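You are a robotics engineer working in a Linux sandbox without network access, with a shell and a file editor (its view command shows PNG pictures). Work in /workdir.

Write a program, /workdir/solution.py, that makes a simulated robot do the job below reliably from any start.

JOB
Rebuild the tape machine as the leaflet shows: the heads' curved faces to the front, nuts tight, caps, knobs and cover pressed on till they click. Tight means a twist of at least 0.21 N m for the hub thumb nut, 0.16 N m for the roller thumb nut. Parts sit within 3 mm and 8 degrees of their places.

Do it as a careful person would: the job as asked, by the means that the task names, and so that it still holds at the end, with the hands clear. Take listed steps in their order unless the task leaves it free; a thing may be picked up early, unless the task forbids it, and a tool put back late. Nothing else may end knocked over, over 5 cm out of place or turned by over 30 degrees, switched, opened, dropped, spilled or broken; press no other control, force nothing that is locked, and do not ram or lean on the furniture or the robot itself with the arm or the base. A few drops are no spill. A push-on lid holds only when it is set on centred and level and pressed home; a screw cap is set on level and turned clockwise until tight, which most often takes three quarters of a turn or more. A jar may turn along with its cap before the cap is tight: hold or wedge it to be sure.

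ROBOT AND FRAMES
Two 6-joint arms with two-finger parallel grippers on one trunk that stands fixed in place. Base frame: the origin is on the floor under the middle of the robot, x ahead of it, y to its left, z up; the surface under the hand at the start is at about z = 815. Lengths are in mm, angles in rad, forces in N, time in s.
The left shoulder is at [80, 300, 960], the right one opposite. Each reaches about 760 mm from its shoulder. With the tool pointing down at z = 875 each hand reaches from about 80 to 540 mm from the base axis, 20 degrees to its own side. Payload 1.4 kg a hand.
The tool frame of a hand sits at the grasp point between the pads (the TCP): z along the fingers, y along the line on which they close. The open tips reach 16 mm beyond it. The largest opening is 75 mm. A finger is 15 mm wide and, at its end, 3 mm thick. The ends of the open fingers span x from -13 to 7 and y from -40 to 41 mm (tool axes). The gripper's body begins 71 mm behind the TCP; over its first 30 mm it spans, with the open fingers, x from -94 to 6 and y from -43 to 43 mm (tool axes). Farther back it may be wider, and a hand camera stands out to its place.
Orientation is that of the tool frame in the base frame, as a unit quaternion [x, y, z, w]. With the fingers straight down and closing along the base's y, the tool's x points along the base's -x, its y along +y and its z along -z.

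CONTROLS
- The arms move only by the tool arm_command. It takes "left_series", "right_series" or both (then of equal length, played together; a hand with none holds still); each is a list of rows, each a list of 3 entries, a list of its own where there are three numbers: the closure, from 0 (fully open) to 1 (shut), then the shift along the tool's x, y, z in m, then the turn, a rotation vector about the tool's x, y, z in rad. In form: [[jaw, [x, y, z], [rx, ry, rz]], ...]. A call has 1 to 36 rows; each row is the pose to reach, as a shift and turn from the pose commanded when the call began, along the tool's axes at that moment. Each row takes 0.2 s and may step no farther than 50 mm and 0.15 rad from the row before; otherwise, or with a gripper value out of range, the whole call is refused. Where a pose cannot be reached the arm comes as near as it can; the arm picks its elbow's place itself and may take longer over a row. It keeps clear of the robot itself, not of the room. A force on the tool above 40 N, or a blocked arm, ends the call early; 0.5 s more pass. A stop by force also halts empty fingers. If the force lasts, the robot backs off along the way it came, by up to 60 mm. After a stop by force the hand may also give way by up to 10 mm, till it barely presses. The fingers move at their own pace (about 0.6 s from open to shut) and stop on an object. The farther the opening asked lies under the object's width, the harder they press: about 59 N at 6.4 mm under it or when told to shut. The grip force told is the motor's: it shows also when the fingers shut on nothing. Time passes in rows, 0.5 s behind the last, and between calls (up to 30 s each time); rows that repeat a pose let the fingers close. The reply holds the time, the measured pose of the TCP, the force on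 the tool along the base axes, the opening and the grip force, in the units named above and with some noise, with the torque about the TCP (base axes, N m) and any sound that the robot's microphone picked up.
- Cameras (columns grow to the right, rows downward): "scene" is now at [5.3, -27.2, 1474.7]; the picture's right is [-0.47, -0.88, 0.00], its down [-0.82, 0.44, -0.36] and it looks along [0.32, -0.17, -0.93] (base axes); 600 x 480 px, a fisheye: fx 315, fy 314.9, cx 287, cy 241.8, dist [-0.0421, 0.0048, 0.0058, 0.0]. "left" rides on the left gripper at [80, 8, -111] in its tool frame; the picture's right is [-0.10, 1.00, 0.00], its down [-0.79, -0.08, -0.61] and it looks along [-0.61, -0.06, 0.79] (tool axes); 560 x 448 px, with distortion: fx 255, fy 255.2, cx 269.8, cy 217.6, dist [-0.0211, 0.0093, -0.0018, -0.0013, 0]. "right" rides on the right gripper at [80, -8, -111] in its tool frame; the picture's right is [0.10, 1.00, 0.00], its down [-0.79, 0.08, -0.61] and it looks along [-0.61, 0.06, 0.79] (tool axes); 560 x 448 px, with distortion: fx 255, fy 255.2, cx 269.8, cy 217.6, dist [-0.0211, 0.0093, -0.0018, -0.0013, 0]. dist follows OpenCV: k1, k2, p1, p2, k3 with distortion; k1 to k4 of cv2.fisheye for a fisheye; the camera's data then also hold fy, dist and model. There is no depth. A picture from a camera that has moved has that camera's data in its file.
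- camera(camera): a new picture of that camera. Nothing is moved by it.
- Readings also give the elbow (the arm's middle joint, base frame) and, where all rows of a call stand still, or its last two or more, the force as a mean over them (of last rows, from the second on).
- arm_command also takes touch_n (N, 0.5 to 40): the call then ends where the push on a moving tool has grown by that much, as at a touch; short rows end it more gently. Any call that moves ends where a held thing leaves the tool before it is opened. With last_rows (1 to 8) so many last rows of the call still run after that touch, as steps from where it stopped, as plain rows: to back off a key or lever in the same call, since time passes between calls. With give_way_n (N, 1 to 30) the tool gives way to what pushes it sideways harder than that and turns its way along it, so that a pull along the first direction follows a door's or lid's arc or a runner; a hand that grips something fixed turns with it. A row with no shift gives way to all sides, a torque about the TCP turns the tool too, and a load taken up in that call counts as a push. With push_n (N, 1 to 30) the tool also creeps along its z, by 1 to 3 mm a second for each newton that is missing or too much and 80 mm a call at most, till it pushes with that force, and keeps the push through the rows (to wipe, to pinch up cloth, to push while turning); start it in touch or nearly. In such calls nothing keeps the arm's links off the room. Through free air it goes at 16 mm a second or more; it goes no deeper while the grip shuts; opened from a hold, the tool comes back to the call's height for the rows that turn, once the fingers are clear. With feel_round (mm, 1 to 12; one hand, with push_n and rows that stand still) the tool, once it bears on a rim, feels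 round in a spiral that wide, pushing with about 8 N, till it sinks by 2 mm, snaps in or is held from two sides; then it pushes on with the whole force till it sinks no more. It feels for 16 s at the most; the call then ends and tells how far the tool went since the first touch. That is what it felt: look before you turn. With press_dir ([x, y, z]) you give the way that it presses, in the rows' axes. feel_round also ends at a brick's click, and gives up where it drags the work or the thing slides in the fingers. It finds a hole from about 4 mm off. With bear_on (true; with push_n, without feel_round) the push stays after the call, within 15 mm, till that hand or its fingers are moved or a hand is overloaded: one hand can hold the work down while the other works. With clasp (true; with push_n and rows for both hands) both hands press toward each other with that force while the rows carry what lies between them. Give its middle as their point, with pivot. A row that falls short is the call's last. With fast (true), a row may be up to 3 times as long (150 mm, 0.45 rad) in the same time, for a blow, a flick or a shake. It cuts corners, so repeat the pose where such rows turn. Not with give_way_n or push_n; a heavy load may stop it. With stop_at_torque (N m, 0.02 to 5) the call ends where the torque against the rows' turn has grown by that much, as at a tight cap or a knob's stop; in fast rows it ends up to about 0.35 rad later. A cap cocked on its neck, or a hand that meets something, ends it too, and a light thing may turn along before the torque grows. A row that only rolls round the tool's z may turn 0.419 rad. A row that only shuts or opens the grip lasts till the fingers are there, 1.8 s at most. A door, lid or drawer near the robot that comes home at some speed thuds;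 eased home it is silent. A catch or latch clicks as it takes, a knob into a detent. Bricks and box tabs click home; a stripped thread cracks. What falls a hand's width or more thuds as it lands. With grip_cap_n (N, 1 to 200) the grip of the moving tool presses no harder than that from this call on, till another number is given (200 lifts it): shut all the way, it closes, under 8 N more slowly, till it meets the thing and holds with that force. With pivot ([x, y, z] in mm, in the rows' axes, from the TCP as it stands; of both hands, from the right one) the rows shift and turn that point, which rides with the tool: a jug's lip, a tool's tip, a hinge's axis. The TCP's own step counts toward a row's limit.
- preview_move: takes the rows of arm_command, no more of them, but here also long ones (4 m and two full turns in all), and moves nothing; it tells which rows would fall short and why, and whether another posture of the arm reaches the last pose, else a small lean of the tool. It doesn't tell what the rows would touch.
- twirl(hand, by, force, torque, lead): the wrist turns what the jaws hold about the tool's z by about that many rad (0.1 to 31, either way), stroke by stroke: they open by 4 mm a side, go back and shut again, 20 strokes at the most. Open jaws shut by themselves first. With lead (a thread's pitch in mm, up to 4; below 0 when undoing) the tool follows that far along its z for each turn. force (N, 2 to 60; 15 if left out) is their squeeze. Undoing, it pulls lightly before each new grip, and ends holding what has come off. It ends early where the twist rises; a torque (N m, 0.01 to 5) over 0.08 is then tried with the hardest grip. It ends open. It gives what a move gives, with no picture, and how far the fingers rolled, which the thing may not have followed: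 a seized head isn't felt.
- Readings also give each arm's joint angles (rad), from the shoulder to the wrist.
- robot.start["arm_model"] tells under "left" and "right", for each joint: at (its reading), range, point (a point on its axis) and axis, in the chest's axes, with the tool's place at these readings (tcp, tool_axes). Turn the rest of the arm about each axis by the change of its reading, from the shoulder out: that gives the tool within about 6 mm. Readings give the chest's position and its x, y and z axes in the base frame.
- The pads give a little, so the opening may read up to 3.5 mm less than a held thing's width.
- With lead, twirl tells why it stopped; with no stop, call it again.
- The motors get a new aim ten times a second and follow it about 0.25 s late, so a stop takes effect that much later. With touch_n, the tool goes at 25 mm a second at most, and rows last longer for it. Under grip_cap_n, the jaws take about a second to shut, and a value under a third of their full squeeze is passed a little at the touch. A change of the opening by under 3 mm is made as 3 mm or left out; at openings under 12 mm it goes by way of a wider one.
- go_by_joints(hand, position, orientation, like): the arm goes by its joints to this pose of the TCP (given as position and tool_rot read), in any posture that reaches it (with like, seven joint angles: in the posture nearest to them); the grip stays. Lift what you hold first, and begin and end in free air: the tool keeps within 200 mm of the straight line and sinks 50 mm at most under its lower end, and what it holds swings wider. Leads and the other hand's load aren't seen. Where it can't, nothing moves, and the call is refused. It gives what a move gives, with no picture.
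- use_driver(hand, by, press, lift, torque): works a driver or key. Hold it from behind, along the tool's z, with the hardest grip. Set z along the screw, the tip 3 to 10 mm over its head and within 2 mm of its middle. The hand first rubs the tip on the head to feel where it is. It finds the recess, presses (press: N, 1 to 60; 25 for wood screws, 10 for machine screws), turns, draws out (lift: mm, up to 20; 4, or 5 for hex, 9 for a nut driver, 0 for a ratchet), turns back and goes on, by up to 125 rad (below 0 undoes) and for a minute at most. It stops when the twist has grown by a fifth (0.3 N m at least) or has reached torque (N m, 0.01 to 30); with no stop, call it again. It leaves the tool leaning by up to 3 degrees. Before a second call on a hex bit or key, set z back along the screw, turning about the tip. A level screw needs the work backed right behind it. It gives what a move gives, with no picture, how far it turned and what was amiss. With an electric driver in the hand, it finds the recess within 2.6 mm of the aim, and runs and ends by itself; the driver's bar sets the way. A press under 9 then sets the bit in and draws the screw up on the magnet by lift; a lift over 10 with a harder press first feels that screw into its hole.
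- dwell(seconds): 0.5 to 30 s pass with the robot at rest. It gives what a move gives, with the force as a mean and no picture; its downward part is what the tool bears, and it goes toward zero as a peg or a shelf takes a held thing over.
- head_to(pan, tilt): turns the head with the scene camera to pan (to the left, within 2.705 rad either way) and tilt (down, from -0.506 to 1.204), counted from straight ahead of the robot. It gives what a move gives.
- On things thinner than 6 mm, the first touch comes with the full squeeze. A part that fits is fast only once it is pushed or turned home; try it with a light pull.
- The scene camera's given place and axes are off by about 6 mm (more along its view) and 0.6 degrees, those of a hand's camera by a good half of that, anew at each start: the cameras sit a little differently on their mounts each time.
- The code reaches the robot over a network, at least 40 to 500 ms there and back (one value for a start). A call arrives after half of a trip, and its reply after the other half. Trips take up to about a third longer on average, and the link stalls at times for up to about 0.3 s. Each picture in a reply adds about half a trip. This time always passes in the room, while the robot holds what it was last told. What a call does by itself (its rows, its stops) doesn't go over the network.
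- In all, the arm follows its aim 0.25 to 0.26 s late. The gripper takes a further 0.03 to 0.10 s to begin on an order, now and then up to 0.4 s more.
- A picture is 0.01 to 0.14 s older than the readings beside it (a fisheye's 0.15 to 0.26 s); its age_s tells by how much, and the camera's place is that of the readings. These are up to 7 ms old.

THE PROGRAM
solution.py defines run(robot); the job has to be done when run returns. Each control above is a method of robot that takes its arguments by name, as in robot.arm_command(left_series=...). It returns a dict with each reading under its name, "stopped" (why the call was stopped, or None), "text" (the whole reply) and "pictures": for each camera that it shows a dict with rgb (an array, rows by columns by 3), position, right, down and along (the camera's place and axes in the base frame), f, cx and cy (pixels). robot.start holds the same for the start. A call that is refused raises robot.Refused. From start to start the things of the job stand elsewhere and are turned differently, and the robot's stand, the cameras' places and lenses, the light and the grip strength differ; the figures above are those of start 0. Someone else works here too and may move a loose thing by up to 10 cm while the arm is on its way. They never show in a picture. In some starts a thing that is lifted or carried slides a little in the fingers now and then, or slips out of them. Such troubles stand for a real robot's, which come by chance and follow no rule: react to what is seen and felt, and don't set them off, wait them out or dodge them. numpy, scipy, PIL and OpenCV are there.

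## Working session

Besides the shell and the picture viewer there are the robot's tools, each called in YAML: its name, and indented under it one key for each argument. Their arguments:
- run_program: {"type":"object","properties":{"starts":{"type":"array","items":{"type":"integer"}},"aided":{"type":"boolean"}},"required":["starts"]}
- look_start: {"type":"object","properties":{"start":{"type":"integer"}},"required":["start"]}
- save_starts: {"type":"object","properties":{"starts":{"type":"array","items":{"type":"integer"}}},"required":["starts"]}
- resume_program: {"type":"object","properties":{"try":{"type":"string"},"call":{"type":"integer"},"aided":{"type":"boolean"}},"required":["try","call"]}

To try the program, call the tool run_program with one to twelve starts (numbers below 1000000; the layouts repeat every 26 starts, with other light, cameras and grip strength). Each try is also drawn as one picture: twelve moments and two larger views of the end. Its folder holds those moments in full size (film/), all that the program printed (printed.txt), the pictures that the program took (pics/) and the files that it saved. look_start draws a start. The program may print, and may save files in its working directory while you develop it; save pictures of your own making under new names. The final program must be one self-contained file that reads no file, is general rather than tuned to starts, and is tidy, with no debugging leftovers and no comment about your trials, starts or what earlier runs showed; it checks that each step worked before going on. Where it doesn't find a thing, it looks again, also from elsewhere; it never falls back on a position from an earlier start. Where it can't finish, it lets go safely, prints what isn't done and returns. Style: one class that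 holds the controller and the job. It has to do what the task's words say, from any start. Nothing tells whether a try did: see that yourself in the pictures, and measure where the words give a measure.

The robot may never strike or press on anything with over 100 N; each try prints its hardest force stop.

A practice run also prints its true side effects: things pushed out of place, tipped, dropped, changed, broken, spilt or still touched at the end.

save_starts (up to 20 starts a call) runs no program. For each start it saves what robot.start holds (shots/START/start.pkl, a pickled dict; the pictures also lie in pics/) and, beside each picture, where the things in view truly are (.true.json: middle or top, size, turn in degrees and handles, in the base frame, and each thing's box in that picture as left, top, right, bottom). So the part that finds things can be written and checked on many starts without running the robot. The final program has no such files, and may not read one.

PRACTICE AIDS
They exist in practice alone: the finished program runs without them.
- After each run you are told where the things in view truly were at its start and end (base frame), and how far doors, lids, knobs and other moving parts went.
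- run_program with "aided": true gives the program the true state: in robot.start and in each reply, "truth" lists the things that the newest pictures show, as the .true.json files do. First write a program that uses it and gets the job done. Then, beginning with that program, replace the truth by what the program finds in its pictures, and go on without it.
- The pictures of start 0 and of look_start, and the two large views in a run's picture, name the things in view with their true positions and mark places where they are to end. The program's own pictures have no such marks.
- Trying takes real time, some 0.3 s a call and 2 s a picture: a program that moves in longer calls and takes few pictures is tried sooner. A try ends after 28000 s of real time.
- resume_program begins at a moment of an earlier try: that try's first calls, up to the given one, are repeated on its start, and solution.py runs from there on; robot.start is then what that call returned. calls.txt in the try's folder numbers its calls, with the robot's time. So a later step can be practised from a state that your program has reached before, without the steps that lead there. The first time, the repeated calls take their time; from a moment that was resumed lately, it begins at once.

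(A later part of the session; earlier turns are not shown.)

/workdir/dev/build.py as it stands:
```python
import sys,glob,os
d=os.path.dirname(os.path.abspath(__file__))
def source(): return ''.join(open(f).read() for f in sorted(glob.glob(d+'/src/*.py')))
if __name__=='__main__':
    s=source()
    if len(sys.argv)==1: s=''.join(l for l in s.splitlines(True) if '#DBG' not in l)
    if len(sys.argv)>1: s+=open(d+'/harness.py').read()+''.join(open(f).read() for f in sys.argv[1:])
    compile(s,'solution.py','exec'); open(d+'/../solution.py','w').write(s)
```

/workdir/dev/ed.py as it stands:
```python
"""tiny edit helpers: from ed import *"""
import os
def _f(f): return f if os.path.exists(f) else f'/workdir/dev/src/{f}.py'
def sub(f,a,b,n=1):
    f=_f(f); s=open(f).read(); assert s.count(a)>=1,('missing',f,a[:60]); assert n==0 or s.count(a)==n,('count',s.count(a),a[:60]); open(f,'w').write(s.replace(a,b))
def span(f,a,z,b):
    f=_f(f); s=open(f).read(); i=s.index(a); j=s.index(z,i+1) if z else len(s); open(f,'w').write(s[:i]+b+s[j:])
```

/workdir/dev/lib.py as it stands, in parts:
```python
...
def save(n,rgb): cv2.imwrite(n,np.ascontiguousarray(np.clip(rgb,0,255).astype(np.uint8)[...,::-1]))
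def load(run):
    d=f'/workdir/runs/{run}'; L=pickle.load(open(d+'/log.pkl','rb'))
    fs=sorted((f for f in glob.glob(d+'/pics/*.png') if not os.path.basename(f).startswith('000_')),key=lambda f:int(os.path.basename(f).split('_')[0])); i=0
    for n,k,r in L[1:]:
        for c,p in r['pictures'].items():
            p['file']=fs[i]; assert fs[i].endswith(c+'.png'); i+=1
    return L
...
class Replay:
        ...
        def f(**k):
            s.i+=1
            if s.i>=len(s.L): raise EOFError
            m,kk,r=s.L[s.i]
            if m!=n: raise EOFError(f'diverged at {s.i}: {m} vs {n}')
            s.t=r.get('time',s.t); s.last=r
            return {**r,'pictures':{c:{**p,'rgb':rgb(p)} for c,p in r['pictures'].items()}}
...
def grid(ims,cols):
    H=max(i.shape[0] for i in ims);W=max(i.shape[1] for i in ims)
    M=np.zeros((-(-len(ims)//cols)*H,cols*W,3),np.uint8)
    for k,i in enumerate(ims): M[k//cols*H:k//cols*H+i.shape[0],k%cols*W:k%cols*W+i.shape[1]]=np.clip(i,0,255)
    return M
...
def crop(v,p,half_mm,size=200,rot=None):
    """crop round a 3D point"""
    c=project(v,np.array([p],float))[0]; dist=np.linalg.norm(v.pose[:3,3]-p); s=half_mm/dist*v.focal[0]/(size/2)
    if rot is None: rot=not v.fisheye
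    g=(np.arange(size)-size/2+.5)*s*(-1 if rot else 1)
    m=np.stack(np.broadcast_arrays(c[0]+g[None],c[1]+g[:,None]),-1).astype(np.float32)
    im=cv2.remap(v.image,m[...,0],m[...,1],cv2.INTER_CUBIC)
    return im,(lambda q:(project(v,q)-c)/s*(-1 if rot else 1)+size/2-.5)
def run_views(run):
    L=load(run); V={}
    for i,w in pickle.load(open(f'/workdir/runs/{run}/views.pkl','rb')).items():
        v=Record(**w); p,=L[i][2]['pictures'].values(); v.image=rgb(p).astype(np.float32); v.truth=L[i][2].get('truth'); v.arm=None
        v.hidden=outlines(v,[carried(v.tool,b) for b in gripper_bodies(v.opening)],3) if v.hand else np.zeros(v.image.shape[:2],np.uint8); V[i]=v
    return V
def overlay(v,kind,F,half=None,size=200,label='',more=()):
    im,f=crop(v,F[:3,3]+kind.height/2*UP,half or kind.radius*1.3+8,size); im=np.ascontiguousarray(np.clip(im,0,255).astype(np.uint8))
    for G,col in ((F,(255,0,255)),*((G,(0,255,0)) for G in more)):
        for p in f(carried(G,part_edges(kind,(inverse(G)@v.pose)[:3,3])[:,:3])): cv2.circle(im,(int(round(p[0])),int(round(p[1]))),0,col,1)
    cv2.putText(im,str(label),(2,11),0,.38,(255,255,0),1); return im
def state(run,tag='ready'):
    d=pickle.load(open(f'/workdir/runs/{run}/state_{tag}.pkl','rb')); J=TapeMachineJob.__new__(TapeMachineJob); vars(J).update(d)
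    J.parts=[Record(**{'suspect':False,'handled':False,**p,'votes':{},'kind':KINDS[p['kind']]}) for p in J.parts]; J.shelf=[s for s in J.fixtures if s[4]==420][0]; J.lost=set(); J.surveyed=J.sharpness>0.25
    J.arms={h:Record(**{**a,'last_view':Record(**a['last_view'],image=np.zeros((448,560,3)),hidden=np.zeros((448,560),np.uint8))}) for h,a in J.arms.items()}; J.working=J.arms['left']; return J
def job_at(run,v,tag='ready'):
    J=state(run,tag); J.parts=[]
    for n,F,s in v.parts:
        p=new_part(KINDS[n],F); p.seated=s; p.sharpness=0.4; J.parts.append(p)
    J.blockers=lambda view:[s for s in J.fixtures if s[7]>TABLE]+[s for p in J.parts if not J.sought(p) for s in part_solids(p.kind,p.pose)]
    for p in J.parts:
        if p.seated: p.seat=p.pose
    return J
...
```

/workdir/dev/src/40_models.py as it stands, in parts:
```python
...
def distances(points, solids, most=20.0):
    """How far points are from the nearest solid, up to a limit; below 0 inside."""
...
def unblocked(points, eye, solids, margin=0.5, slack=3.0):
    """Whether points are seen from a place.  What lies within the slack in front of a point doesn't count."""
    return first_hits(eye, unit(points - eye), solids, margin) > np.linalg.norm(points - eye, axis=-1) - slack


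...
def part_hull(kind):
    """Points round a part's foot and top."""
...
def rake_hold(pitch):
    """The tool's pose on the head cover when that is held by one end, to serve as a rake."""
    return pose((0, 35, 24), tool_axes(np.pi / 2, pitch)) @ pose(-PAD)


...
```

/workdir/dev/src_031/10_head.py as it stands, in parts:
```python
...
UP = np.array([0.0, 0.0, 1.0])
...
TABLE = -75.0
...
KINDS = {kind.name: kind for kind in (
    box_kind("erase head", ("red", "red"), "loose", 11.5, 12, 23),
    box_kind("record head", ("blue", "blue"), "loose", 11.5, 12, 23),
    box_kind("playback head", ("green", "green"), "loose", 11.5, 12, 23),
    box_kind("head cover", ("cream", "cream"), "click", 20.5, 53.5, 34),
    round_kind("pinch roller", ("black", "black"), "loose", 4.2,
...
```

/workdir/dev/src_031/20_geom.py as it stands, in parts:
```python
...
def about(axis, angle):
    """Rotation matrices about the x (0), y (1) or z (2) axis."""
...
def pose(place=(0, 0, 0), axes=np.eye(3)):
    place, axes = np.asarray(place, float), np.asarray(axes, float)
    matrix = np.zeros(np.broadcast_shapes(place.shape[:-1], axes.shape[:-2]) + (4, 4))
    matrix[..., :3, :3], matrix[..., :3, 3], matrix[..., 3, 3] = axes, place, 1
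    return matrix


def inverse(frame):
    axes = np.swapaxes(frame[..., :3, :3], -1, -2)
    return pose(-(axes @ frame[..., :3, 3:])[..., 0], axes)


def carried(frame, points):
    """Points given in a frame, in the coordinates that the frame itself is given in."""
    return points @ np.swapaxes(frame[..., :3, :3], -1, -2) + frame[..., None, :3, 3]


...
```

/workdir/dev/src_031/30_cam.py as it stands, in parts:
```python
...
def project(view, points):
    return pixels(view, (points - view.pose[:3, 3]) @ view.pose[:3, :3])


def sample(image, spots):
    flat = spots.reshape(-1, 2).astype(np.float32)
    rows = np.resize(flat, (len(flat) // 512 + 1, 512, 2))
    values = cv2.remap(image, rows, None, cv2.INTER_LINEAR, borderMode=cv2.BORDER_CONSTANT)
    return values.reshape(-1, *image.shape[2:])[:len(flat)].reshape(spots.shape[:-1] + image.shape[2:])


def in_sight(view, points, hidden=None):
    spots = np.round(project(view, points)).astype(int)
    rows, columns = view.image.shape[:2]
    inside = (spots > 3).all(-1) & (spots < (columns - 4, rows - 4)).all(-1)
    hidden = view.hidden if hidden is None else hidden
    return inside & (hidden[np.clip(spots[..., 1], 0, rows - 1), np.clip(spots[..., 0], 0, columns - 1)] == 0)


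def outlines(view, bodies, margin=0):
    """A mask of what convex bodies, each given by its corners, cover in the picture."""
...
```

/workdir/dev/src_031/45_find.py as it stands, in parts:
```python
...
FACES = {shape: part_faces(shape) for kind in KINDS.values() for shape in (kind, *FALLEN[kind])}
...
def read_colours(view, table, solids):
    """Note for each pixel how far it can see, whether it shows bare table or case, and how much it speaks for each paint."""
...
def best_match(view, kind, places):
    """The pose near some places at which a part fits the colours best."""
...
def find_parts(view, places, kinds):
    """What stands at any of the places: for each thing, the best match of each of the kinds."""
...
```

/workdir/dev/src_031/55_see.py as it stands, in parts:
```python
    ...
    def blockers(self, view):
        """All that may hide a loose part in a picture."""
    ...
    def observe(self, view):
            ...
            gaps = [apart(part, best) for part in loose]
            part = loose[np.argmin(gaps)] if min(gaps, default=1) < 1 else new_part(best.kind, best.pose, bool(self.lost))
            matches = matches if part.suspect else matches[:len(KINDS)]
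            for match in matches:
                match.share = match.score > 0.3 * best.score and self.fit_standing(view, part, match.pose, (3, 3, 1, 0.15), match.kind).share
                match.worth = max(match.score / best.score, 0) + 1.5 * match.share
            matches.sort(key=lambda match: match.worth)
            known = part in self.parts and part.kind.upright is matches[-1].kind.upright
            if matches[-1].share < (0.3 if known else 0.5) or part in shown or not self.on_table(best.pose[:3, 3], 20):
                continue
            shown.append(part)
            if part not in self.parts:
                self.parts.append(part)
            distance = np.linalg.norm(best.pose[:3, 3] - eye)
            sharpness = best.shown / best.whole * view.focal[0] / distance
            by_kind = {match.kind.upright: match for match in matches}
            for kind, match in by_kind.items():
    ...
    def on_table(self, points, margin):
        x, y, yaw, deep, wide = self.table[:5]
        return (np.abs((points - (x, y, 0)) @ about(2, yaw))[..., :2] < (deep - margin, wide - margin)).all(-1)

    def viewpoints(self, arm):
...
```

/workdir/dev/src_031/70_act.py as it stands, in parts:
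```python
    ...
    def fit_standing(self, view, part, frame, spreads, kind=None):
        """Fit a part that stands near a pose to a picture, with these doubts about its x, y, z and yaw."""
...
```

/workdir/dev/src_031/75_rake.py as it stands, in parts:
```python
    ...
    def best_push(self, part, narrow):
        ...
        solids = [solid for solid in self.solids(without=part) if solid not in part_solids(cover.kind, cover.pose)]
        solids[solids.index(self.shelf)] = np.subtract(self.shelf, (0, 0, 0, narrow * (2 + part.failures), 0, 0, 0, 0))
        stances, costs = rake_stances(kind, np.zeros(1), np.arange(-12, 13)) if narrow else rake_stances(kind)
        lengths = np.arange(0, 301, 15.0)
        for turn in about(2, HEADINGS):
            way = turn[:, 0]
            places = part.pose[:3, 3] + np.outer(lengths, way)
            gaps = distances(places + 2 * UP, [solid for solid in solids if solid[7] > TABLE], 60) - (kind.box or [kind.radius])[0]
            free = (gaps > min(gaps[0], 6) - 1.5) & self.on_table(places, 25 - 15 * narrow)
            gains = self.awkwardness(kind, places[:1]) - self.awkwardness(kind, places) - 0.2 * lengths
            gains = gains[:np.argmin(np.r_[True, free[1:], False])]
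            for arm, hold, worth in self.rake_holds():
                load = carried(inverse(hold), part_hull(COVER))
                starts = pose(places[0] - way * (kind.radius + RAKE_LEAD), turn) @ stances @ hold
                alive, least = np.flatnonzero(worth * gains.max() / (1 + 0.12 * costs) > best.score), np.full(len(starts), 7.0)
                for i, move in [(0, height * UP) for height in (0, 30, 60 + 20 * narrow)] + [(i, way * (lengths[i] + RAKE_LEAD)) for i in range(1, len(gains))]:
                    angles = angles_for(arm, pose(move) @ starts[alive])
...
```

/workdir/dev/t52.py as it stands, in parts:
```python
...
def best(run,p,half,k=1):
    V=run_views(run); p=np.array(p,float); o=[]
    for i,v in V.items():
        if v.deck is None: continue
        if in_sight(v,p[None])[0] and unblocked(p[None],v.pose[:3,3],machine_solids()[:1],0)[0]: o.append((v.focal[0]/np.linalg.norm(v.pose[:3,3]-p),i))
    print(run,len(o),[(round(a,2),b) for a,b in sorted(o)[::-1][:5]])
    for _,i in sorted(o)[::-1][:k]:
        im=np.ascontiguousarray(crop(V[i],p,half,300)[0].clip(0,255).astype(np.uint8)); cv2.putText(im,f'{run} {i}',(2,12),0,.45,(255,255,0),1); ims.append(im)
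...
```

```bash
cd /workdir/dev; cat src/45_find.py | head -190
```

```text
# ---------------------------------------------------------------------------------------------------- finding things

def part_faces(kind):
    """Spots on a part that may show, as rows of place (3), normal (3), area and the number of their paint."""
    shape, paints = kind.upright, list(PAINTS)
    top, side, steel, black = (paints.index(paint) for paint in (*shape.paints, "steel", "black"))
    half, step = shape.box or (shape.grip / 2,) * 2, max(2.5, shape.radius / 5.5)
    x, y = (np.ravel(a) for a in np.meshgrid(*((np.arange(n) + 0.5) / n * 2 * h - h for h in half for n in [round(2 * h / step)])))
    area, radius, head = 4 * half[0] * half[1] / len(x), np.hypot(x, y), shape.name in HEAD_HUES
    if shape.box:
        along = np.linspace(-0.8, 0.8, 5)
        rim = np.vstack([vectors(*pair, 0) for s in (1, -1) for pair in ((along, s), (s, along))])
        normals, rim = np.trunc(rim), rim * (*half, 0)
        plain = (rim[:, 0] > -5.5) | (not head)
        rim, normals = rim[plain], normals[plain]
        widths, bright = np.abs(normals[:, :2]) @ half[::-1] * 2 / 5, head & (x < -5.5)
        on_top = on_foot = (x > head_front(y)) | (not head)
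        holes = head & (np.min([np.hypot(x - hole[0], y - hole[1]) for hole in HEAD_HOLES], 0) < 2.3)
    else:
        normals = circle(14)
        rim, widths = normals * half[0], np.full(14, 2 * np.pi * half[0] / 14)
        on_foot, holes, bright = radius < half[0] - 0.5, radius < shape.bore, (radius < 9.3) & (shape.name == "pinch roller")
        on_top = on_foot & (radius > shape.profile[-1, 0])
    faces = [np.column_stack([vectors(x, y, z), np.tile(normal, (len(x), 1)), np.full(len(x), area), paint])[kept]
             for z, normal, paint, kept in ((shape.height, UP, np.where(bright, steel, top), on_top),
                                            (0, -UP, np.select([holes, bright], [black, steel], side), on_foot))]
    for share in (0.2, 0.5, 0.8)[shape.fit == "screw":]:
        faces.append(np.column_stack([rim + share * shape.height * UP, normals, widths * shape.height / 3, np.full(len(rim), side)]))
    if head and kind.attitude[2, 0] < -0.5:
        faces.append(np.array([(head_front(y), y, z, -1, 0, 0, 58, steel) for y in (-7, 0, 7) for z in (5, 11.5, 18)]))
    faces = np.vstack(faces)
    faces[:, :3], faces[:, 3:6] = carried(kind.attitude, faces[:, :3]), faces[:, 3:6] @ kind.attitude[:3, :3].T
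    faces[:, 7] += faces[:, 5] < 0.6
    return faces[faces[:, 5] > -0.5]


FACES = {shape: part_faces(shape) for kind in KINDS.values() for shape in (kind, *FALLEN[kind])}


def tones(image):
    """Colours as brightness, redness and greenness."""
    red, green, blue = np.moveaxis(np.log(image + 8), -1, 0)
    return np.stack([(red + green + blue) / 3, red - blue, green - (red + blue) / 2], -1)


PANEL_GRID = plan_grid(4 - DECK_HALF, DECK_HALF - 4, 2, 8.0)


def panel_tones(view):
    return tones(sample(cv2.GaussianBlur(view.image, (0, 0), 0.8), project(view, PANEL_GRID)))


def tone_density(tone, paint):
    """How likely tones, taken against the table's, are for a paint: its middle tone and its spread."""
    middle, spread = np.array(paint, np.float32).reshape(2, 3)
    return (1 + (((tone - middle) / spread) ** 2).sum(-1) / 5) ** -4 * (0.073 / spread.prod())


def head_spots():
    """Spots on a head, as rows of place (3), normal (3) and 1 where they are coloured, 0 where they are steel."""
    across, along, heights = np.array([-9.5, -5, 0, 5, 9.5]), np.array([[-2.0], [3], [8]]), np.array([[5.0], [11], [18]])
    patches = [(vectors(head_front(across), across, heights), unit(vectors(-1, across / 9, 0)), 0),
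               (vectors(11.5, 0.8 * across, heights), (1, 0, 0), 1)]
    for side, end in ((1, 23), (-1, 0)):
        patches += [(vectors(-8, across / 2, end), side * UP, 0), (vectors(along, 0.8 * across, end), side * UP, 1),
                    (vectors(along.T, 12 * side, heights), (0, side, 0), 1)]
    return np.vstack([np.concatenate([places, normals + 0 * places, coloured + 0 * places[..., :1]], -1).reshape(-1, 7)
                      for places, normals, coloured in patches])


HEAD_SPOTS = head_spots()


def face_contrast(view, kind, frame):
    """How much more of its colour a head shows on its body than on its steel face, where a pose has these."""
    if kind.name not in HEAD_HUES:
        return 0.3
    frame = frame @ kind.attitude
    places = carried(frame, HEAD_SPOTS[:, :3])
    facing = np.maximum(((HEAD_SPOTS[:, 3:6] @ frame[:3, :3].T) * unit(view.pose[:3, 3] - places)).sum(1) - 0.1, 0) + 1e-6
    hues = tones(sample(view.image, project(view, places))) @ HEAD_HUES[kind.name]
    body, face = facing * HEAD_SPOTS[:, 6], facing * (1 - HEAD_SPOTS[:, 6])
    return np.clip((np.average(hues, weights=body) - np.average(hues, weights=face)) * min(face.sum() / 0.3, 1), -0.15, 0.3)


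def merit(view, kind, fit):
    """How well a fit shows a part."""
    return fit.hits * fit.share * (0.3 + face_contrast(view, kind, fit.pose))


def lines_of_sight(view):
    """The direction in which every other pixel of every other row looks."""
    def direction(slopes):
        size = np.linalg.norm(slopes, axis=-1, keepdims=True) + 1e-9
        return np.concatenate([slopes * np.sin(size) / size, np.cos(size)] if view.fisheye else [slopes, 1 + 0 * size], -1)

    wanted = np.stack(np.meshgrid(*(np.arange(0.5, count, 2) for count in view.image.shape[1::-1])), -1)
    slopes = (wanted - view.centre) / view.focal
    for _ in range(4):
        slopes += (wanted - pixels(view, direction(slopes))) / view.focal
    return unit(direction(slopes)) @ view.pose[:3, :3].T


def read_colours(view, table, solids):
    """Note for each pixel how far it can see, whether it shows bare table or case, and how much it speaks for each paint."""
    def enlarged(layer):
        return cv2.resize(layer.astype(np.float32), view.image.shape[1::-1], interpolation=cv2.INTER_NEAREST)

    eye, rays = view.pose[:3, 3], lines_of_sight(view)
    to_table = (TABLE - eye[2]) / np.minimum(rays[..., 2], -1e-3)
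    blocked = first_hits(eye, rays, solids, 2.0)
    blocked[rays @ view.pose[:3, 2] < 0.45] = 0
    view.depth = enlarged(np.minimum(blocked, 2000)) * (view.hidden == 0)
    ground = eye + rays * to_table[..., None]
    view.solids, margin = [[*solid[:6], TABLE - 50, solid[7]] for solid in solids if solid[6] == TABLE], 6 if view.located else 14
    clear = (to_table < first_hits(eye, rays, view.solids, margin)) & (to_table < blocked)
    view.open = (enlarged(clear & (distances(ground - 20 * UP, [table]) < -10)) > 0) & (view.hidden == 0)
    case = (enlarged(first_hits(eye, rays, view.solids[:1], margin) < np.minimum(to_table, blocked)) > 0) & (view.hidden == 0)
    shaded = enlarged(distances(ground + UP, [solid for solid in solids if solid[4] > 100 and solid[7] > TABLE + 30], 60) < 60)
    tone = tones(cv2.GaussianBlur(view.image, (0, 0), 0.6))
    near = view.open & (enlarged((np.abs(ground[..., :2] - (20, 0)) < (210, 560)).all(-1)) > 0)
    if near.sum() < 2000:
        return False
    tone -= np.median(tone[near], 0)
    for widening in (2.5, 1.5):
        bare = np.exp(-((tone / np.multiply(BARE_TABLE[3:], widening)) ** 2).sum(-1) / 2) * view.open
        sums = cv2.GaussianBlur(cv2.resize(np.dstack([tone * bare[..., None], bare]), None, None, 0.125, 0.125, cv2.INTER_AREA), (0, 0), 5)
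        tone -= cv2.resize(sums[..., :3] / (sums[..., 3:] + 0.02), view.image.shape[1::-1])
    tone[view.image.min(2) > 238] = (0.6, 0.5, -0.035)
    table_only, other = 0.9 * tone_density(tone, BARE_TABLE), 0.1 * tone_density(tone, ANY_PAINT)
    bare = table_only + 0.15 * (np.maximum(shaded, case) * sum(tone_density(tone, paint) for paint in SHADOWS)
                                + case * sum(tone_density(tone, paint) for paint in CASE_PAINTS))
    view.tone, view.known = tone, view.open | case
    view.bare, view.explained = ((density / (density + other) * view.known).astype(np.float32) for density in (bare, table_only))
    view.evidence = [(np.log(0.15 + 0.85 * tone_density(tone, paint) / (bare + other)) * np.where(view.known, 1, 0.25)).astype(np.float32)
                     for paint in PAINTS.values()]
    return True


def likeness(view, kind, frames):
    """For a part at each of the poses: how much the colours speak for it, the area that shows, and its whole area."""
    faces = FACES[kind]
    points = carried(frames, faces[:, :3])
    toward = view.pose[:3, 3] - points
    spots, distance = project(view, points), np.linalg.norm(toward, axis=-1)
    area = np.maximum(((faces[:, 3:6] @ np.swapaxes(frames[:, :3, :3], 1, 2)) * toward).sum(-1), 0) / distance * faces[:, 6]
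    shown = area * (sample(view.depth, spots) > distance - 4)
    score = sum((sample(view.evidence[int(paint)], spots[:, faces[:, 7] == paint]) * shown[:, faces[:, 7] == paint]).sum(1)
                for paint in set(faces[:, 7]))
    return score, shown.sum(1), area.sum(1)


def best_match(view, kind, places):
    """The pose near some places at which a part fits the colours best."""
    yaws = np.arange(0, np.pi * (1 if kind is COVER else 2), np.pi / 6) if kind.box else np.zeros(1)
    frames = pose(places[:, None], about(2, yaws)).reshape(-1, 4, 4)
    step, match = max(3.0, kind.radius / 6), None
    while step > 0.6:
        score, shown, whole = likeness(view, kind, frames)
        score += 150 * np.minimum(distances(carried(frames, part_hull(kind)[::2]), view.solids).min(1) + 3, 0)
        best = np.argmax(score)
        if match and score[best] < match.score + 1:
            step /= 2
        match = Record(kind=kind, pose=frames[best], score=score[best], shown=shown[best], whole=whole[best])
        turns = np.array([0, 1, -1] if kind.box else [0]) * step / kind.radius
        frames = (match.pose @ pose(NEIGHBOURS[:, None] * step, about(2, turns))).reshape(-1, 4, 4)
    if np.linalg.norm(match.pose[:3, 3] - places.mean(0)) > kind.radius + 15:
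        match.score = min(match.score, 0)
    return match


def find_parts(view, places, kinds):
    """What stands at any of the places: for each thing, the best match of each of the kinds."""
    eye, found = view.pose[:3, 3], []
    foreign = cv2.GaussianBlur(view.known - view.bare, (0, 0), 1)
    in_view = sample(view.depth, project(view, places + 14 * UP)) > np.linalg.norm(places - eye, axis=-1) - 20
    places = places[in_view & (np.max([sample(foreign, project(view, places + height * UP)) for height in (8, 13)], 0) > 0.4)]
    if not 0 < len(places) < 30000:
        return found
    scores = np.max([likeness(view, kind, pose(places))[0] for kind in kinds if kind is not COVER], 0)
    for _ in range(40):
        if scores.max() < 40:
            break
        place = places[np.argmax(scores)]
        off = np.linalg.norm(places - place, axis=1)
        matches = [best_match(view, kind, places[off < kind.radius + 4][::1 + int(kind.radius ** 2 / 150)]) for kind in kinds]
        best = max(matches, key=lambda match: match.score)
        hull = carried(best.pose, part_hull(best.kind))
```

```bash
cd /workdir/dev; cat > t95.py <<'EOF'
from lib import *
import sys
run=sys.argv[1]; P=np.array([-155.,142,TABLE]); V=run_views(run); J=state(run); ims=[]
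k=KINDS['capstan sleeve']
for i,v in V.items():
    pts=carried(pose(P),FACES[k][:,:3]); ok=unblocked(pts,v.pose[:3,3],[s for s in J.fixtures if s[7]>TABLE],0)&in_sight(v,pts)
    if ok.mean()>0.2:
        print(i,v.hand,v.located,ok.mean().round(2),v.pose[:3,3].round(),v.doubt.round(1))
        ims.append(overlay(v,k,pose(P),45,200,i))
print(len(V), J.deck[:3,3], J.shelf, np.linalg.norm(J.spots-P,axis=1).min(), J.sharpness[np.linalg.norm(J.spots-P,axis=1)<10].round(2))
if ims: save('m.png',grid(ims[:20],5))
EOF
OMP_NUM_THREADS=1 python3 t95.py 031_start54 | tail -40
```

```text
23 right True 0.92 [-85. -73. 239.] [0.2 0.2 0.1]
25 right True 0.87 [ -43. -106.  228.] [0.2 0.1 0.1]
27 right True 0.56 [-117.  -31.  243.] [0.1 0.2 0.1]
30 left True 0.95 [-98. 324. 163.] [0.4 0.3 0.5]
32 left False 0.95 [-44. 376. 248.] [1.2 0.4 0.8]
43 right False 0.87 [-118. -626.  184.] [1.  1.5 1.7]
88 left True 0.79 [-118.  317.  221.] [0.3 0.2 0.4]
112 right False 0.85 [-125. -629.  179.] [0.6 1.  1. ]
119 left True 0.69 [-128.   67.  265.] [0.2 0.2 0.2]
150 right True 0.73 [-128. -327.  197.] [0.2 0.2 0.4]
168 left False 1.0 [-101.  430.   82.] [2.1 1.4 1.3]
171 left False 0.61 [-95. 428.  47.] [2.8 1.8 1.5]
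191 left True 0.69 [-136.  187.  168.] [0.1 0.1 0.3]
231 right True 0.69 [-136. -132.  179.] [0.1 0.1 0.2]
236 right True 0.73 [-134. -130.  154.] [0.1 0.1 0.2]
250 right True 0.76 [  16. -411.  323.] [0.7 0.6 0.7]
296 right True 0.85 [-103. -127.  255.] [0.2 0.2 0.1]
327 left False 0.68 [-134.  518.  197.] [0.5 0.8 0.8]
330 right True 0.81 [ -38. -392.  221.] [0.3 0.2 0.3]
335 left False 0.76 [ 51. 615. 208.] [0.8 1.3 1.1]
371 right True 0.69 [-138. -132.  180.] [0.1 0.1 0.2]
375 right True 0.69 [-137. -130.  182.] [0.1 0.1 0.2]
377 right True 0.69 [-137. -130.  182.] [0.1 0.1 0.2]
417 right True 0.87 [-109.    8.  216.] [0.1 0.3 0.2]
473 right True 0.76 [  12. -390.  329.] [0.5 0.5 0.6]
480 left False 1.0 [  3. 654. 170.] [1.2 1.5 1.2]
501 right True 0.73 [-123.   69.  231.] [0.2 0.2 0.2]
555 right True 0.94 [-98. -53. 179.] [0.1 0.1 0.1]
560 right True 0.92 [-98. -56. 193.] [0.1 0.1 0.1]
577 left False 0.66 [-151.  275.  125.] [1.5 1.1 0.9]
580 left False 0.66 [-150.  272.   90.] [1.7 1.2 0.9]
583 left True 0.95 [-58. 163. 209.] [0.2 0.1 0.2]
597 left True 0.63 [-33. 173. 203.] [0.2 0.1 0.2]
605 left True 1.0 [-77. 216. 190.] [0.2 0.1 0.2]
613 left True 1.0 [-78. 217. 181.] [0.2 0.1 0.2]
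788 left True 0.69 [-132.  150.  188.] [0.1 0.2 0.4]
795 left True 0.73 [-131.  149.  182.] [0.1 0.2 0.4]
804 right True 0.69 [-136.   -7.  159.] [0.1 0.2 0.3]
811 right True 0.73 [-134.   -6.  154.] [0.1 0.3 0.3]
238 [ 320.73 -126.36  815.  ] [np.float64(-320.0521248153728), np.float64(128.0714515185279), np.float64(-0.005344529657437189), 163, 420, 0, -37.0, 40.0] 2.23606797749979 [0.   0.   0.   0.   0.   0.   0.47 0.47 0.47 0.47 0.47 0.47 0.47 0.47 0.47 0.47 0.47 0.47]
```

View /workdir/dev/m.png

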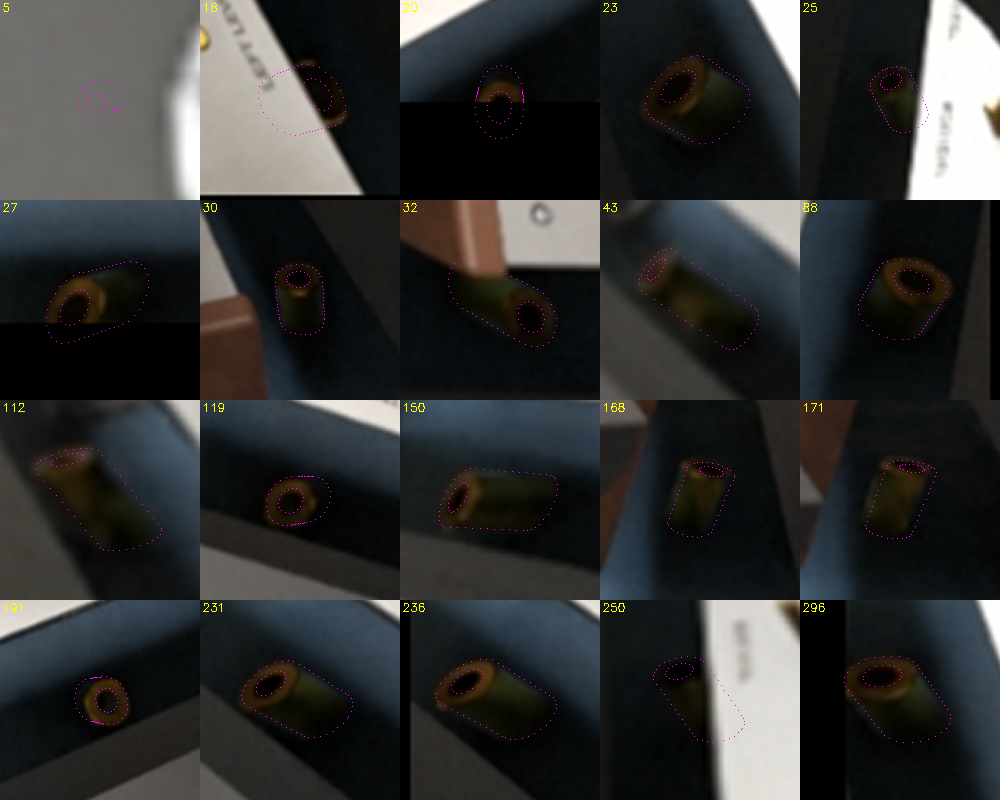

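```bash
cd /workdir/dev; sed -n 190,200p src/45_find.py; cat > t96.py <<'EOF'
from lib import *
import sys
P=np.array([-155.,142,TABLE]); k=KINDS['capstan sleeve']
for run in sys.argv[1:]:
  V=run_views(run); n=0
  for i,v in V.items():
    J=job_at(run,v)
    pts=carried(pose(P),FACES[k][:,:3]); ok=unblocked(pts,v.pose[:3,3],[s for s in J.fixtures if s[7]>TABLE],0)&in_sight(v,pts)
    if ok.mean()>0.6 and v.hand and np.linalg.norm(v.pose[:3,3]-P)<480 and n<9:
        n+=1
        if not read_colours(v,J.table,J.blockers(v)): print(i,'unreadable'); continue
        sp=project(v,pts); t=sample(v.tone,sp); top=FACES[k][:,5]>0.6
        fac=((v.pose[:3,3]-pts)*FACES[k][:,3:6]).sum(1)>20
        ring=project(v,P+np.array([(0,22,0),(0,-22,0)]))
        m=best_match(v,k,P[None]); f=J.fit_standing(v,None,pose(P),(3,3,1,.15),k)
        print(run[-2:],i,'top',np.median(t[top],0),'side',np.median(t[~top&fac],0),'gr',sample(v.tone,ring)[0],'known',sample(v.known.astype(np.float32),sp).mean().round(1),'score',round(m.score),round(m.shown),round(m.whole),'share',round(f.share,2),f.hits)
EOF
OMP_NUM_THREADS=1 python3 t96.py 031_start54 031_start80
```

```text
        hull = carried(best.pose, part_hull(best.kind))
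        covered, around = (outlines(view, [hull], margin) for margin in (2, int(6 + 12 * view.focal[0] / np.linalg.norm(place - eye))))
        around = (around > covered) & view.known
        if (best.score > 0.6 * best.shown and best.shown > 0.2 * best.whole and view.known[covered > 0].mean() > 0.3
                and view.bare[around].sum() > 0.4 * around.sum()):
            found.append(matches)
            view.explained = np.maximum(view.explained, covered)
            for layer in view.evidence:
                layer[covered > 0] = np.minimum(layer[covered > 0], 0)
        scores[(off < 8) | (sample(covered, project(view, places + 10 * UP)) > 0)] = 0
    return found
54 23 top [-1.5   1.39  0.13] side [-1.68  0.76  0.11] gr [-1.18  1.16  0.06] known 0.6 score 523 257 335 share 0.82 47
54 25 top [-1.63  1.08  0.05] side [-1.19  0.77  0.1 ] gr [-1.21  0.57  0.02] known 0.6 score 557 284 354 share 0.58 29
54 30 top [-1.35  1.32  0.11] side [-1.3   0.72  0.14] gr [-1.71  0.25  0.03] known 0.6 score 759 319 342 share 0.98 59
54 32 top [-1.7   1.2   0.08] side [-1.42  0.99  0.18] gr [-1.78  0.21 -0.  ] known 1.0 score 646 283 344 share 0.85 46
54 88 top [-0.85  1.56  0.19] side [-1.36  0.65  0.12] gr [-1.34  0.22  0.03] known 0.6 score 724 224 314 share 0.91 42
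54 119 top [-0.89  1.4   0.17] side [-1.39  0.52  0.09] gr [-1.53  0.25  0.04] known 0.6 score 379 124 218 share 0.86 36
54 168 top [-1.66  1.24  0.07] side [-1.54  0.96  0.23] gr [-1.67  0.24 -0.01] known 0.5 score 905 397 397 share 0.76 48
54 171 top [-1.43  1.29  0.06] side [-1.5   1.14  0.19] gr [-1.69  0.32 -0.03] known 0.1 score 533 263 399 share 0.94 30
54 191 top [-0.79  1.58  0.21] side [-1.31  0.42  0.07] gr [-1.37  0.18  0.03] known 0.6 score 381 115 202 share 0.83 35
80 23 top [-1.49  1.47  0.13] side [-1.74  0.77  0.13] gr [-1.41  1.3   0.07] known 0.6 score 471 256 336 share 0.84 47
80 25 top [-1.68  1.07  0.04] side [-1.51  0.76  0.1 ] gr [-1.54  0.75  0.01] known 0.6 score 499 279 357 share 0.47 22
80 27 top [-0.82  1.53  0.2 ] side [-1.18  0.63  0.1 ] gr [-0.86  1.17  0.11] known 0.6 score 650 183 306 share 0.8 33
80 69 top [-1.85  1.13  0.05] side [-1.49  0.98  0.11] gr [-1.81  0.1   0.14] known 1.0 score 510 264 346 share 0.98 48
80 82 top [-0.72  1.56  0.21] side [-1.37  0.78  0.15] gr [-1.51  0.2   0.03] known 0.6 score 713 204 312 share 0.98 42
80 120 top [-0.72  1.33  0.13] side [-0.96  0.7   0.14] gr [-0.79  1.59  0.23] known 0.6 score 845 283 353 share 0.81 34
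80 171 top [-1.52  1.13  0.06] side [-1.5   1.    0.19] gr [-1.67  0.3   0.08] known 0.5 score 750 386 397 share 0.89 55
80 219 top [-0.63  1.46  0.13] side [-1.18  0.78  0.17] gr [-0.67  1.64  0.25] known 0.5 score 752 271 370 share 0.92 35
80 228 top [-0.66  1.47  0.16] side [-1.09  0.82  0.22] gr [-0.92  1.28  0.3 ] known 0.5 score 802 276 376 share 0.75 30
```

```bash
cd /workdir/dev; cat > t97.py <<'EOF'
from lib import *
import sys
P=np.array([-155.,142,TABLE]); k=KINDS['capstan sleeve']
for run in sys.argv[1:]:
  V=run_views(run); n=0
  for i,v in V.items():
    J=job_at(run,v)
    pts=carried(pose(P),FACES[k][:,:3]); ok=unblocked(pts,v.pose[:3,3],[s for s in J.fixtures if s[7]>TABLE],0)&in_sight(v,pts)
    if ok.mean()>0.6 and v.hand and np.linalg.norm(v.pose[:3,3]-P)<480 and n<6:
        n+=1
        if not read_colours(v,J.table,J.blockers(v)): print(i,'unreadable'); continue
        hull=carried(pose(P),part_hull(k)); eye=v.pose[:3,3]
        covered, around = (outlines(v, [hull], margin) for margin in (2, int(6 + 12 * v.focal[0] / np.linalg.norm(P - eye))))
        around = (around > covered) & v.known
        print(run[-2:],i,'known',v.known[covered>0].mean().round(2),'bare',v.bare[around].mean().round(2),around.sum(),'tone',np.median(v.tone[around],0),J.on_table(P,20),np.round(J.table[:5],2),end=' ')
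        F=find_parts(v,J.spots[np.linalg.norm(J.spots-P,axis=1)<60],list(KINDS.values()))
        print([(b.kind.name,b.pose[:2,3].round()) for b in [max(m,key=lambda m:m.score) for m in F]])
EOF
OMP_NUM_THREADS=1 python3 t97.py 031_start54 031_start80
```

```text
54 23 known 0.69 bare 0.99 873 tone [-1.4   0.21 -0.01] False [160.74  -2.46   0.   331.89 668.38] [('capstan sleeve', array([-158.,  146.]))]
54 25 known 0.65 bare 0.96 625 tone [ 0.6   0.5  -0.04] False [160.74  -2.46   0.   331.89 668.38] [('capstan sleeve', array([-159.,  146.]))]
54 30 known 0.67 bare 0.98 1072 tone [-1.13  0.23 -0.02] False [160.74  -2.46   0.   331.89 668.38] [('capstan sleeve', array([-156.,  138.]))]
54 32 known 1.0 bare 0.97 1245 tone [-1.77  0.2  -0.01] False [160.74  -2.46   0.   331.89 668.38] [('capstan sleeve', array([-159.,  137.])), ('level knob', array([-168.,  156.]))]
54 88 known 0.67 bare 0.99 965 tone [-1.14  0.11 -0.  ] False [160.74  -2.46   0.   331.89 668.38] [('capstan sleeve', array([-155.,  141.]))]
54 119 known 0.6 bare 0.99 739 tone [-0.85  0.05 -0.  ] False [160.74  -2.46   0.   331.89 668.38] [('roller thumb nut', array([-162.,  145.]))]
80 23 known 0.6 bare 0.98 914 tone [-1.38  0.19 -0.02] False [162.5   -2.5    1.57 667.5  332.5 ] [('pinch roller', array([-160.,  140.]))]
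80 25 known 0.66 bare 0.92 636 tone [ 0.67  0.48 -0.03] False [162.5   -2.5    1.57 667.5  332.5 ] [('capstan sleeve', array([-160.,  150.]))]
80 27 known 0.6 bare 0.99 936 tone [-0.75  0.08  0.  ] False [162.5   -2.5    1.57 667.5  332.5 ] [('capstan sleeve', array([-156.,  142.]))]
80 69 known 1.0 bare 0.96 1343 tone [-1.72  0.25 -0.02] False [162.5   -2.5    1.57 667.5  332.5 ] [('capstan sleeve', array([-158.,  137.]))]
80 82 known 0.62 bare 0.96 1046 tone [-1.21  0.14  0.01] False [162.5   -2.5    1.57 667.5  332.5 ] [('capstan sleeve', array([-156.,  140.]))]
80 120 known 0.7 bare 0.99 803 tone [-0.63  0.05  0.  ] False [162.5   -2.5    1.57 667.5  332.5 ] [('capstan sleeve', array([-154.,  142.]))]
```

```bash
cd /workdir/dev; sed -n 201,243p src/45_find.py; cat > t98.py <<'EOF'
import pickle,glob,numpy as np
for f in sorted(glob.glob('../runs/03[01]_*/state_ready.pkl')+glob.glob('../runs/02[58]_*/state_ready.pkl')):
    try: d=pickle.load(open(f,'rb'))
    except Exception as e: continue
    x,y,a,dp,w=d['table'][:5]; 
    if abs(np.sin(a))>.5: dp,w=w,dp
    sh=[s for s in d['fixtures'] if s[4]==420][0]
    print(f.split('/')[2][1:].replace('start',''),round(x-dp),round(x+dp),round(y-w),round(y+w),round((a+.78)%1.5708-.78,2),'shelf',round(sh[0]+163),end=' | ')
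EOF
grep -n "def state" lib.py >/dev/null; python3 - <<'EOF'
import sys; sys.path.insert(0,'/workdir/dev')
import lib, __main__
__main__.Record=lib.Record
exec(open('/workdir/dev/t98.py').read())
EOF
```

```text
def leaflet_solids(frame):
    """The leaflet leans back on its stand; the frame lies in the middle of its front edge."""
    return [block(*(frame[:2, 3] + frame[:2, 0] * (96 + 12 * step)), 96 - 12 * step, 210, TABLE, TABLE + 53 * (step + 1), heading_of(frame))
            for step in range(5)]


def find_furnishings(views, shelf):
    """The table's top, which may run on under the robot's shelf, and as solids the leaflet and the other large things on it."""
    def foreignness(points):
        """1 where the pictures show no bare table, -1 where they do, 0 where they can't tell."""
        return np.mean([sample(view.open * (1 - 2 * view.explained), project(view, points)) for view in views], 0)

    grid = plan_grid((-500, -1000), (900, 1000), 5, TABLE)
    shown = foreignness(grid)
    count, labels, sizes, _ = cv2.connectedComponentsWithStats(cv2.erode((shown < -0.2).astype(np.uint8), np.ones((5, 5))))
    near = [label for label in range(1, count) if sizes[label, 4] > 200 and np.abs(grid[labels == label][:, :2]).max(1).min() < 300]
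    top = grid[np.isin(labels, near)]
    top = np.vstack([top, top[distances(top * (1, 1, 0), [shelf], 60) < 44] - (40, 0, 0)])
    centre, size, turn = cv2.minAreaRect(top[:, :2].astype(np.float32))
    table = block(*centre, size[0] / 2 + 10, size[1] / 2 + 10, TABLE - 100, TABLE, np.radians(turn))

    along = np.linspace(-200, 200, 21)
    rises = np.linspace(5, 60, 8)
    inner = np.vstack([vectors(2, along, 5)] + [vectors(rises * 0.45, side * 203, rises) for side in (1, -1)])
    outer = np.vstack([vectors(-8, along, 0)] + [vectors(rises * 0.45, side * 222, rises) for side in (1, -1)])
    frames = pose(plan_grid((130, -450), (480, 450), 10, TABLE).reshape(-1, 1, 3), about(2, np.arange(-0.5, 0.51, 0.05))).reshape(-1, 4, 4)
    for step in (5, 3, 2, 1, 0):
        scores = np.concatenate([(foreignness(carried(some, inner)) - foreignness(carried(some, outer))).mean(1)
                                 for some in np.array_split(frames, 1 + len(frames) // 5000)])
        leaflet = frames[np.argmax(scores)]
        frames = (leaflet @ pose(NEIGHBOURS[:, None] * step, about(2, np.array([0, 1, -1]) * step / 250))).reshape(-1, 4, 4)
    solids = leaflet_solids(leaflet) if scores.max() > 0.4 else []

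    covered = (shown > 0) & (distances(grid - 20 * UP, [table], 1) < -5)
    for view in views:
        covered &= unblocked(grid, view.pose[:3, 3], solids, 10)
    thickness = 5 * cv2.distanceTransform(cv2.morphologyEx(covered.astype(np.uint8), cv2.MORPH_CLOSE, np.ones((3, 3))), cv2.DIST_L2, 5)
    while thickness.max() > 48:
        middle = grid.reshape(-1, 3)[np.argmax(thickness)]
        ring = circle(40)
        middles = middle + plan_grid((-40, -40), (41, 41), 3, 0).reshape(-1, 1, 3)
25_0 -216 493 -671 666 0.0 shelf -256 | 25_12 -215 490 -670 665 -0.0 shelf -263 | 25_13 -253 493 -666 671 -0.0 shelf -256 | 25_14 -220 490 -665 670 -0.0 shelf -311 | 25_15 -215 490 -665 665 -0.0 shelf -267 | 25_16 -220 490 -670 665 -0.0 shelf -361 | 25_20 -220 495 -670 665 0.0 shelf -206 | 25_22 -215 490 -665 665 -0.0 shelf -261 | 25_3 -220 485 -665 670 -0.0 shelf -366 | 25_4 -220 490 -665 670 -0.0 shelf -306 | 25_7 -220 490 -670 670 -0.0 shelf -307 | 25_8 -220 490 -665 675 -0.0 shelf -315 | 28_53 -220 490 -675 665 0.0 shelf -308 | 28_57 -255 490 -665 670 -0.0 shelf -257 | 28_58 -215 490 -665 665 -0.0 shelf -203 | 28_61 -220 490 -670 670 -0.0 shelf -360 | 28_62 -225 490 -665 670 0.0 shelf -210 | 28_63 -215 490 -665 665 -0.0 shelf -264 | 28_69 -220 490 -665 670 -0.0 shelf -311 | 28_70 -215 490 -665 665 0.0 shelf -261 | 28_71 -215 490 -665 670 -0.0 shelf -310 | 28_73 -215 495 -670 665 0.0 shelf -266 | 28_75 -220 490 -665 670 -0.0 shelf -365 | 28_77 -220 490 -665 670 -0.0 shelf -207 | 30_0 -216 493 -671 666 0.0 shelf -256 | 30_12 -215 490 -670 665 -0.0 shelf -263 | 30_13 -215 490 -665 670 0.0 shelf -256 | 30_14 -220 490 -665 670 -0.0 shelf -311 | 30_15 -215 490 -665 665 -0.0 shelf -266 | 30_16 -220 490 -670 665 -0.0 shelf -361 | 30_20 -220 495 -670 665 -0.0 shelf -206 | 30_22 -215 490 -665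 665 -0.0 shelf -261 | 30_3 -220 490 -665 670 0.0 shelf -366 | 30_4 -220 490 -665 670 -0.0 shelf -306 | 30_7 -220 490 -670 670 -0.0 shelf -307 | 30_8 -220 490 -665 675 -0.0 shelf -315 | 31_102 -215 490 -670 665 -0.0 shelf -258 | 31_103 -215 490 -665 665 -0.0 shelf -200 | 31_54 -171 493 -671 666 0.0 shelf -157 | 31_79 -220 490 -670 665 0.0 shelf -302 | 31_80 -170 495 -670 665 -0.0 shelf -156 | 31_81 -220 485 -670 670 -0.0 shelf -347 | 31_83 -217 492 -666 671 -0.01 shelf -257 | 31_87 -220 490 -670 665 -0.0 shelf -354 | 31_88 -220 490 -665 665 -0.0 shelf -205 | 31_89 -215 490 -670 670 0.0 shelf -261 | 31_90 -215 490 -670 665 0.0 shelf -263 | 31_99 -215 490 -670 665 0.0 shelf -263 | 
```

```bash
cd /workdir/dev; cat > /tmp/ed2.py <<'EOF'
from ed import *
sub('55_see','''        x, y, yaw, deep, wide = self.table[:5]
        return (np.abs((points - (x, y, 0)) @ about(2, yaw))[..., :2] < (deep - margin, wide - margin)).all(-1)
''','''        """Whether points lie a margin in from the table's edges; an edge that the shelf hides needs none."""
        x, y, yaw, deep, wide = self.table[:5]
        inside = ((deep, wide) - np.abs((points - (x, y, 0)) @ about(2, yaw))[..., :2]).min(-1)
        return inside > margin * (distances(points * (1, 1, 0), [self.shelf], 30) > 20)
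''')
sub('55_see','not self.on_table(best.pose[:3, 3], 20)','not self.on_table(best.pose[None, :3, 3], 20)[0]')
sub('75_rake','25 - 15 * narrow','25')
EOF
PYTHONPATH=. python3 /tmp/ed2.py; grep -n "on_table" src/* | cut -c1-150; cat e10.py; python3 - <<'EOF'
import cv2
im=cv2.imread('/workdir/runs/031_start89/film.png'); print(im.shape)
EOF
ls ../runs/031_start89/film | tail -4
```

```text
src/55_see.py:42:            if matches[-1].share < (0.3 if known else 0.5) or part in shown or not self.on_table(best.pose[None, :3, 3], 20)[0]:
src/55_see.py:88:            spots = spots[self.on_table(spots, 6) & (self.reaches(spots).min(0) < 800)]
src/55_see.py:134:    def on_table(self, points, margin):
src/60_plan.py:105:        room[~self.on_table(spots, 80) | (spots[:, 2] < 0) & (cKDTree(unseen).query(spots)[0] < 40 + radius)] = 0
src/75_rake.py:32:            free = (gaps > min(gaps[0], 6) - 1.5) & self.on_table(places, 25)
def experiment(robot):
    global print,LIMIT
    real=print; print=lambda *a:None; LIMIT=1100
    J=TapeMachineJob(robot); set_layout(J,robot); J.get_ready(); say('READY',robot.t,J.layout[0],report(J))
    J.clear_awkward_parts(); dump(J,'ready'); left=[(p.kind.name,p.pose[:2,3].round().tolist()) for p in J.parts if not p.handy]
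    for a in J.arms.values(): J.park(a)
    J.look_with_head(np.arctan2(*J.deck[1::-1,3]),1.0); say('END',robot.t,left); real(left)
(1000, 1280, 3)
08_988s.png
09_1048s.png
10_1303s.png
11_1427s.png
```

View /workdir/runs/031_start89/film.png

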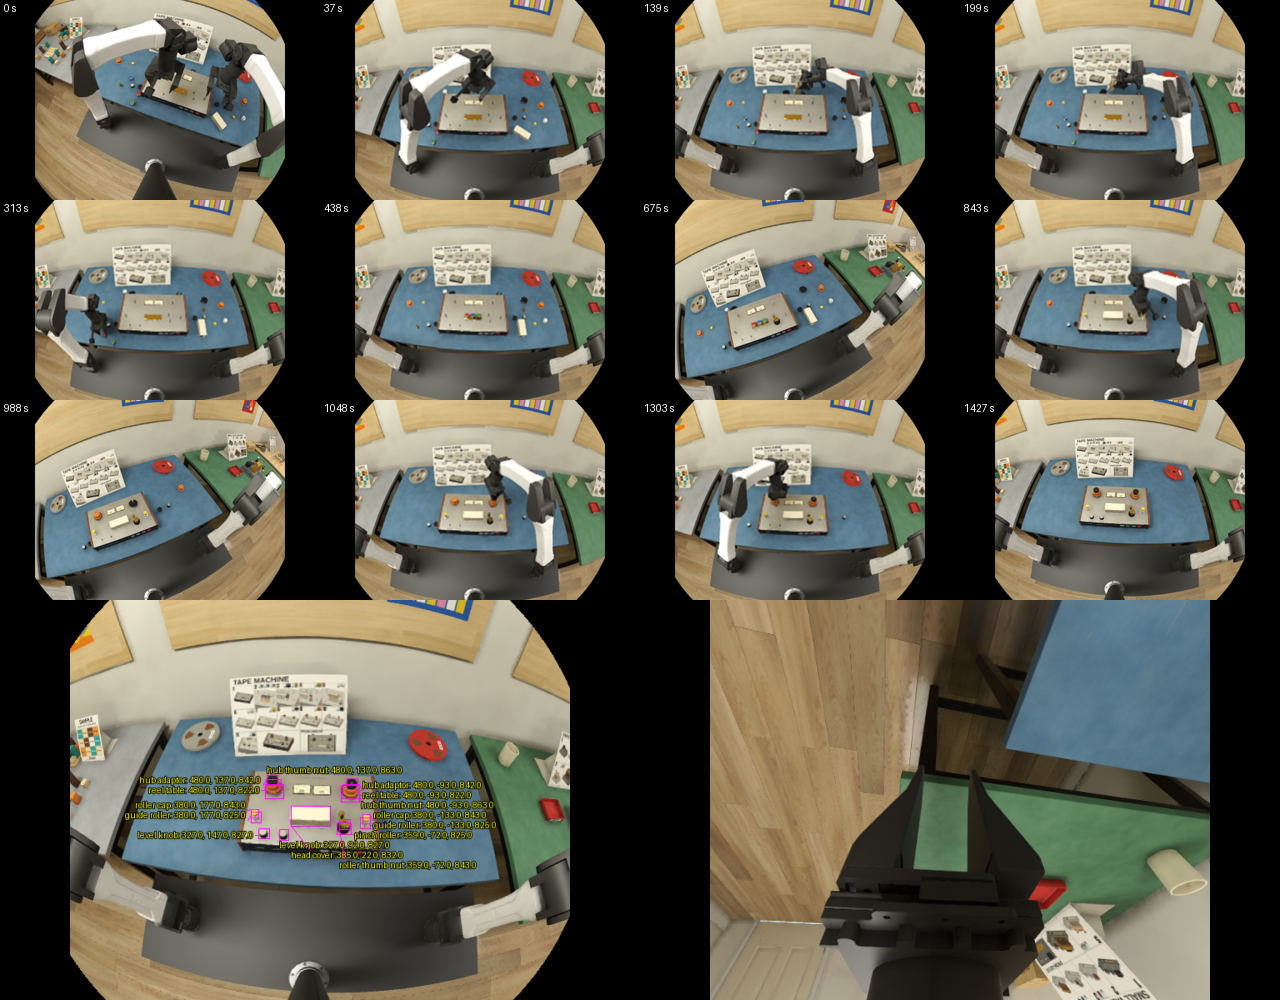

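```bash
cd /workdir/dev; cat > t99.py <<'EOF'
from lib import *
ims=[]
for run in ('031_start89','031_start88'):
    V=run_views(run)
    for name,half,n in (('head cover',68,4),('level knob',22,1)):
        got=[]
        for i,v in V.items():
            if not v.hand or not v.located: continue
            for nm,F,s in v.parts:
                if nm==name and s:
                    e=(inverse(F)@v.pose)[:3,3]; pts=carried(F,part_hull(KINDS[name]))
                    if in_sight(v,pts).mean()>0.9 and np.linalg.norm(e)<330: got.append((e[0]/np.linalg.norm(e),i,F))
        got.sort(key=lambda g:g[0])
        for j in np.linspace(0,len(got)-1,n).astype(int) if got else []:
            _,i,F=got[j]; im,_f=crop(V[i],F[:3,3]+15*UP,half,240); im=np.ascontiguousarray(np.clip(im,0,255).astype(np.uint8)); cv2.putText(im,f'{run[-2:]} {i} {got[j][0]:.1f}',(2,12),0,.4,(255,0,0)); ims.append(im)
save('m.png',grid(ims,5))
EOF
OMP_NUM_THREADS=1 python3 t99.py
```

```text
(no output)
```

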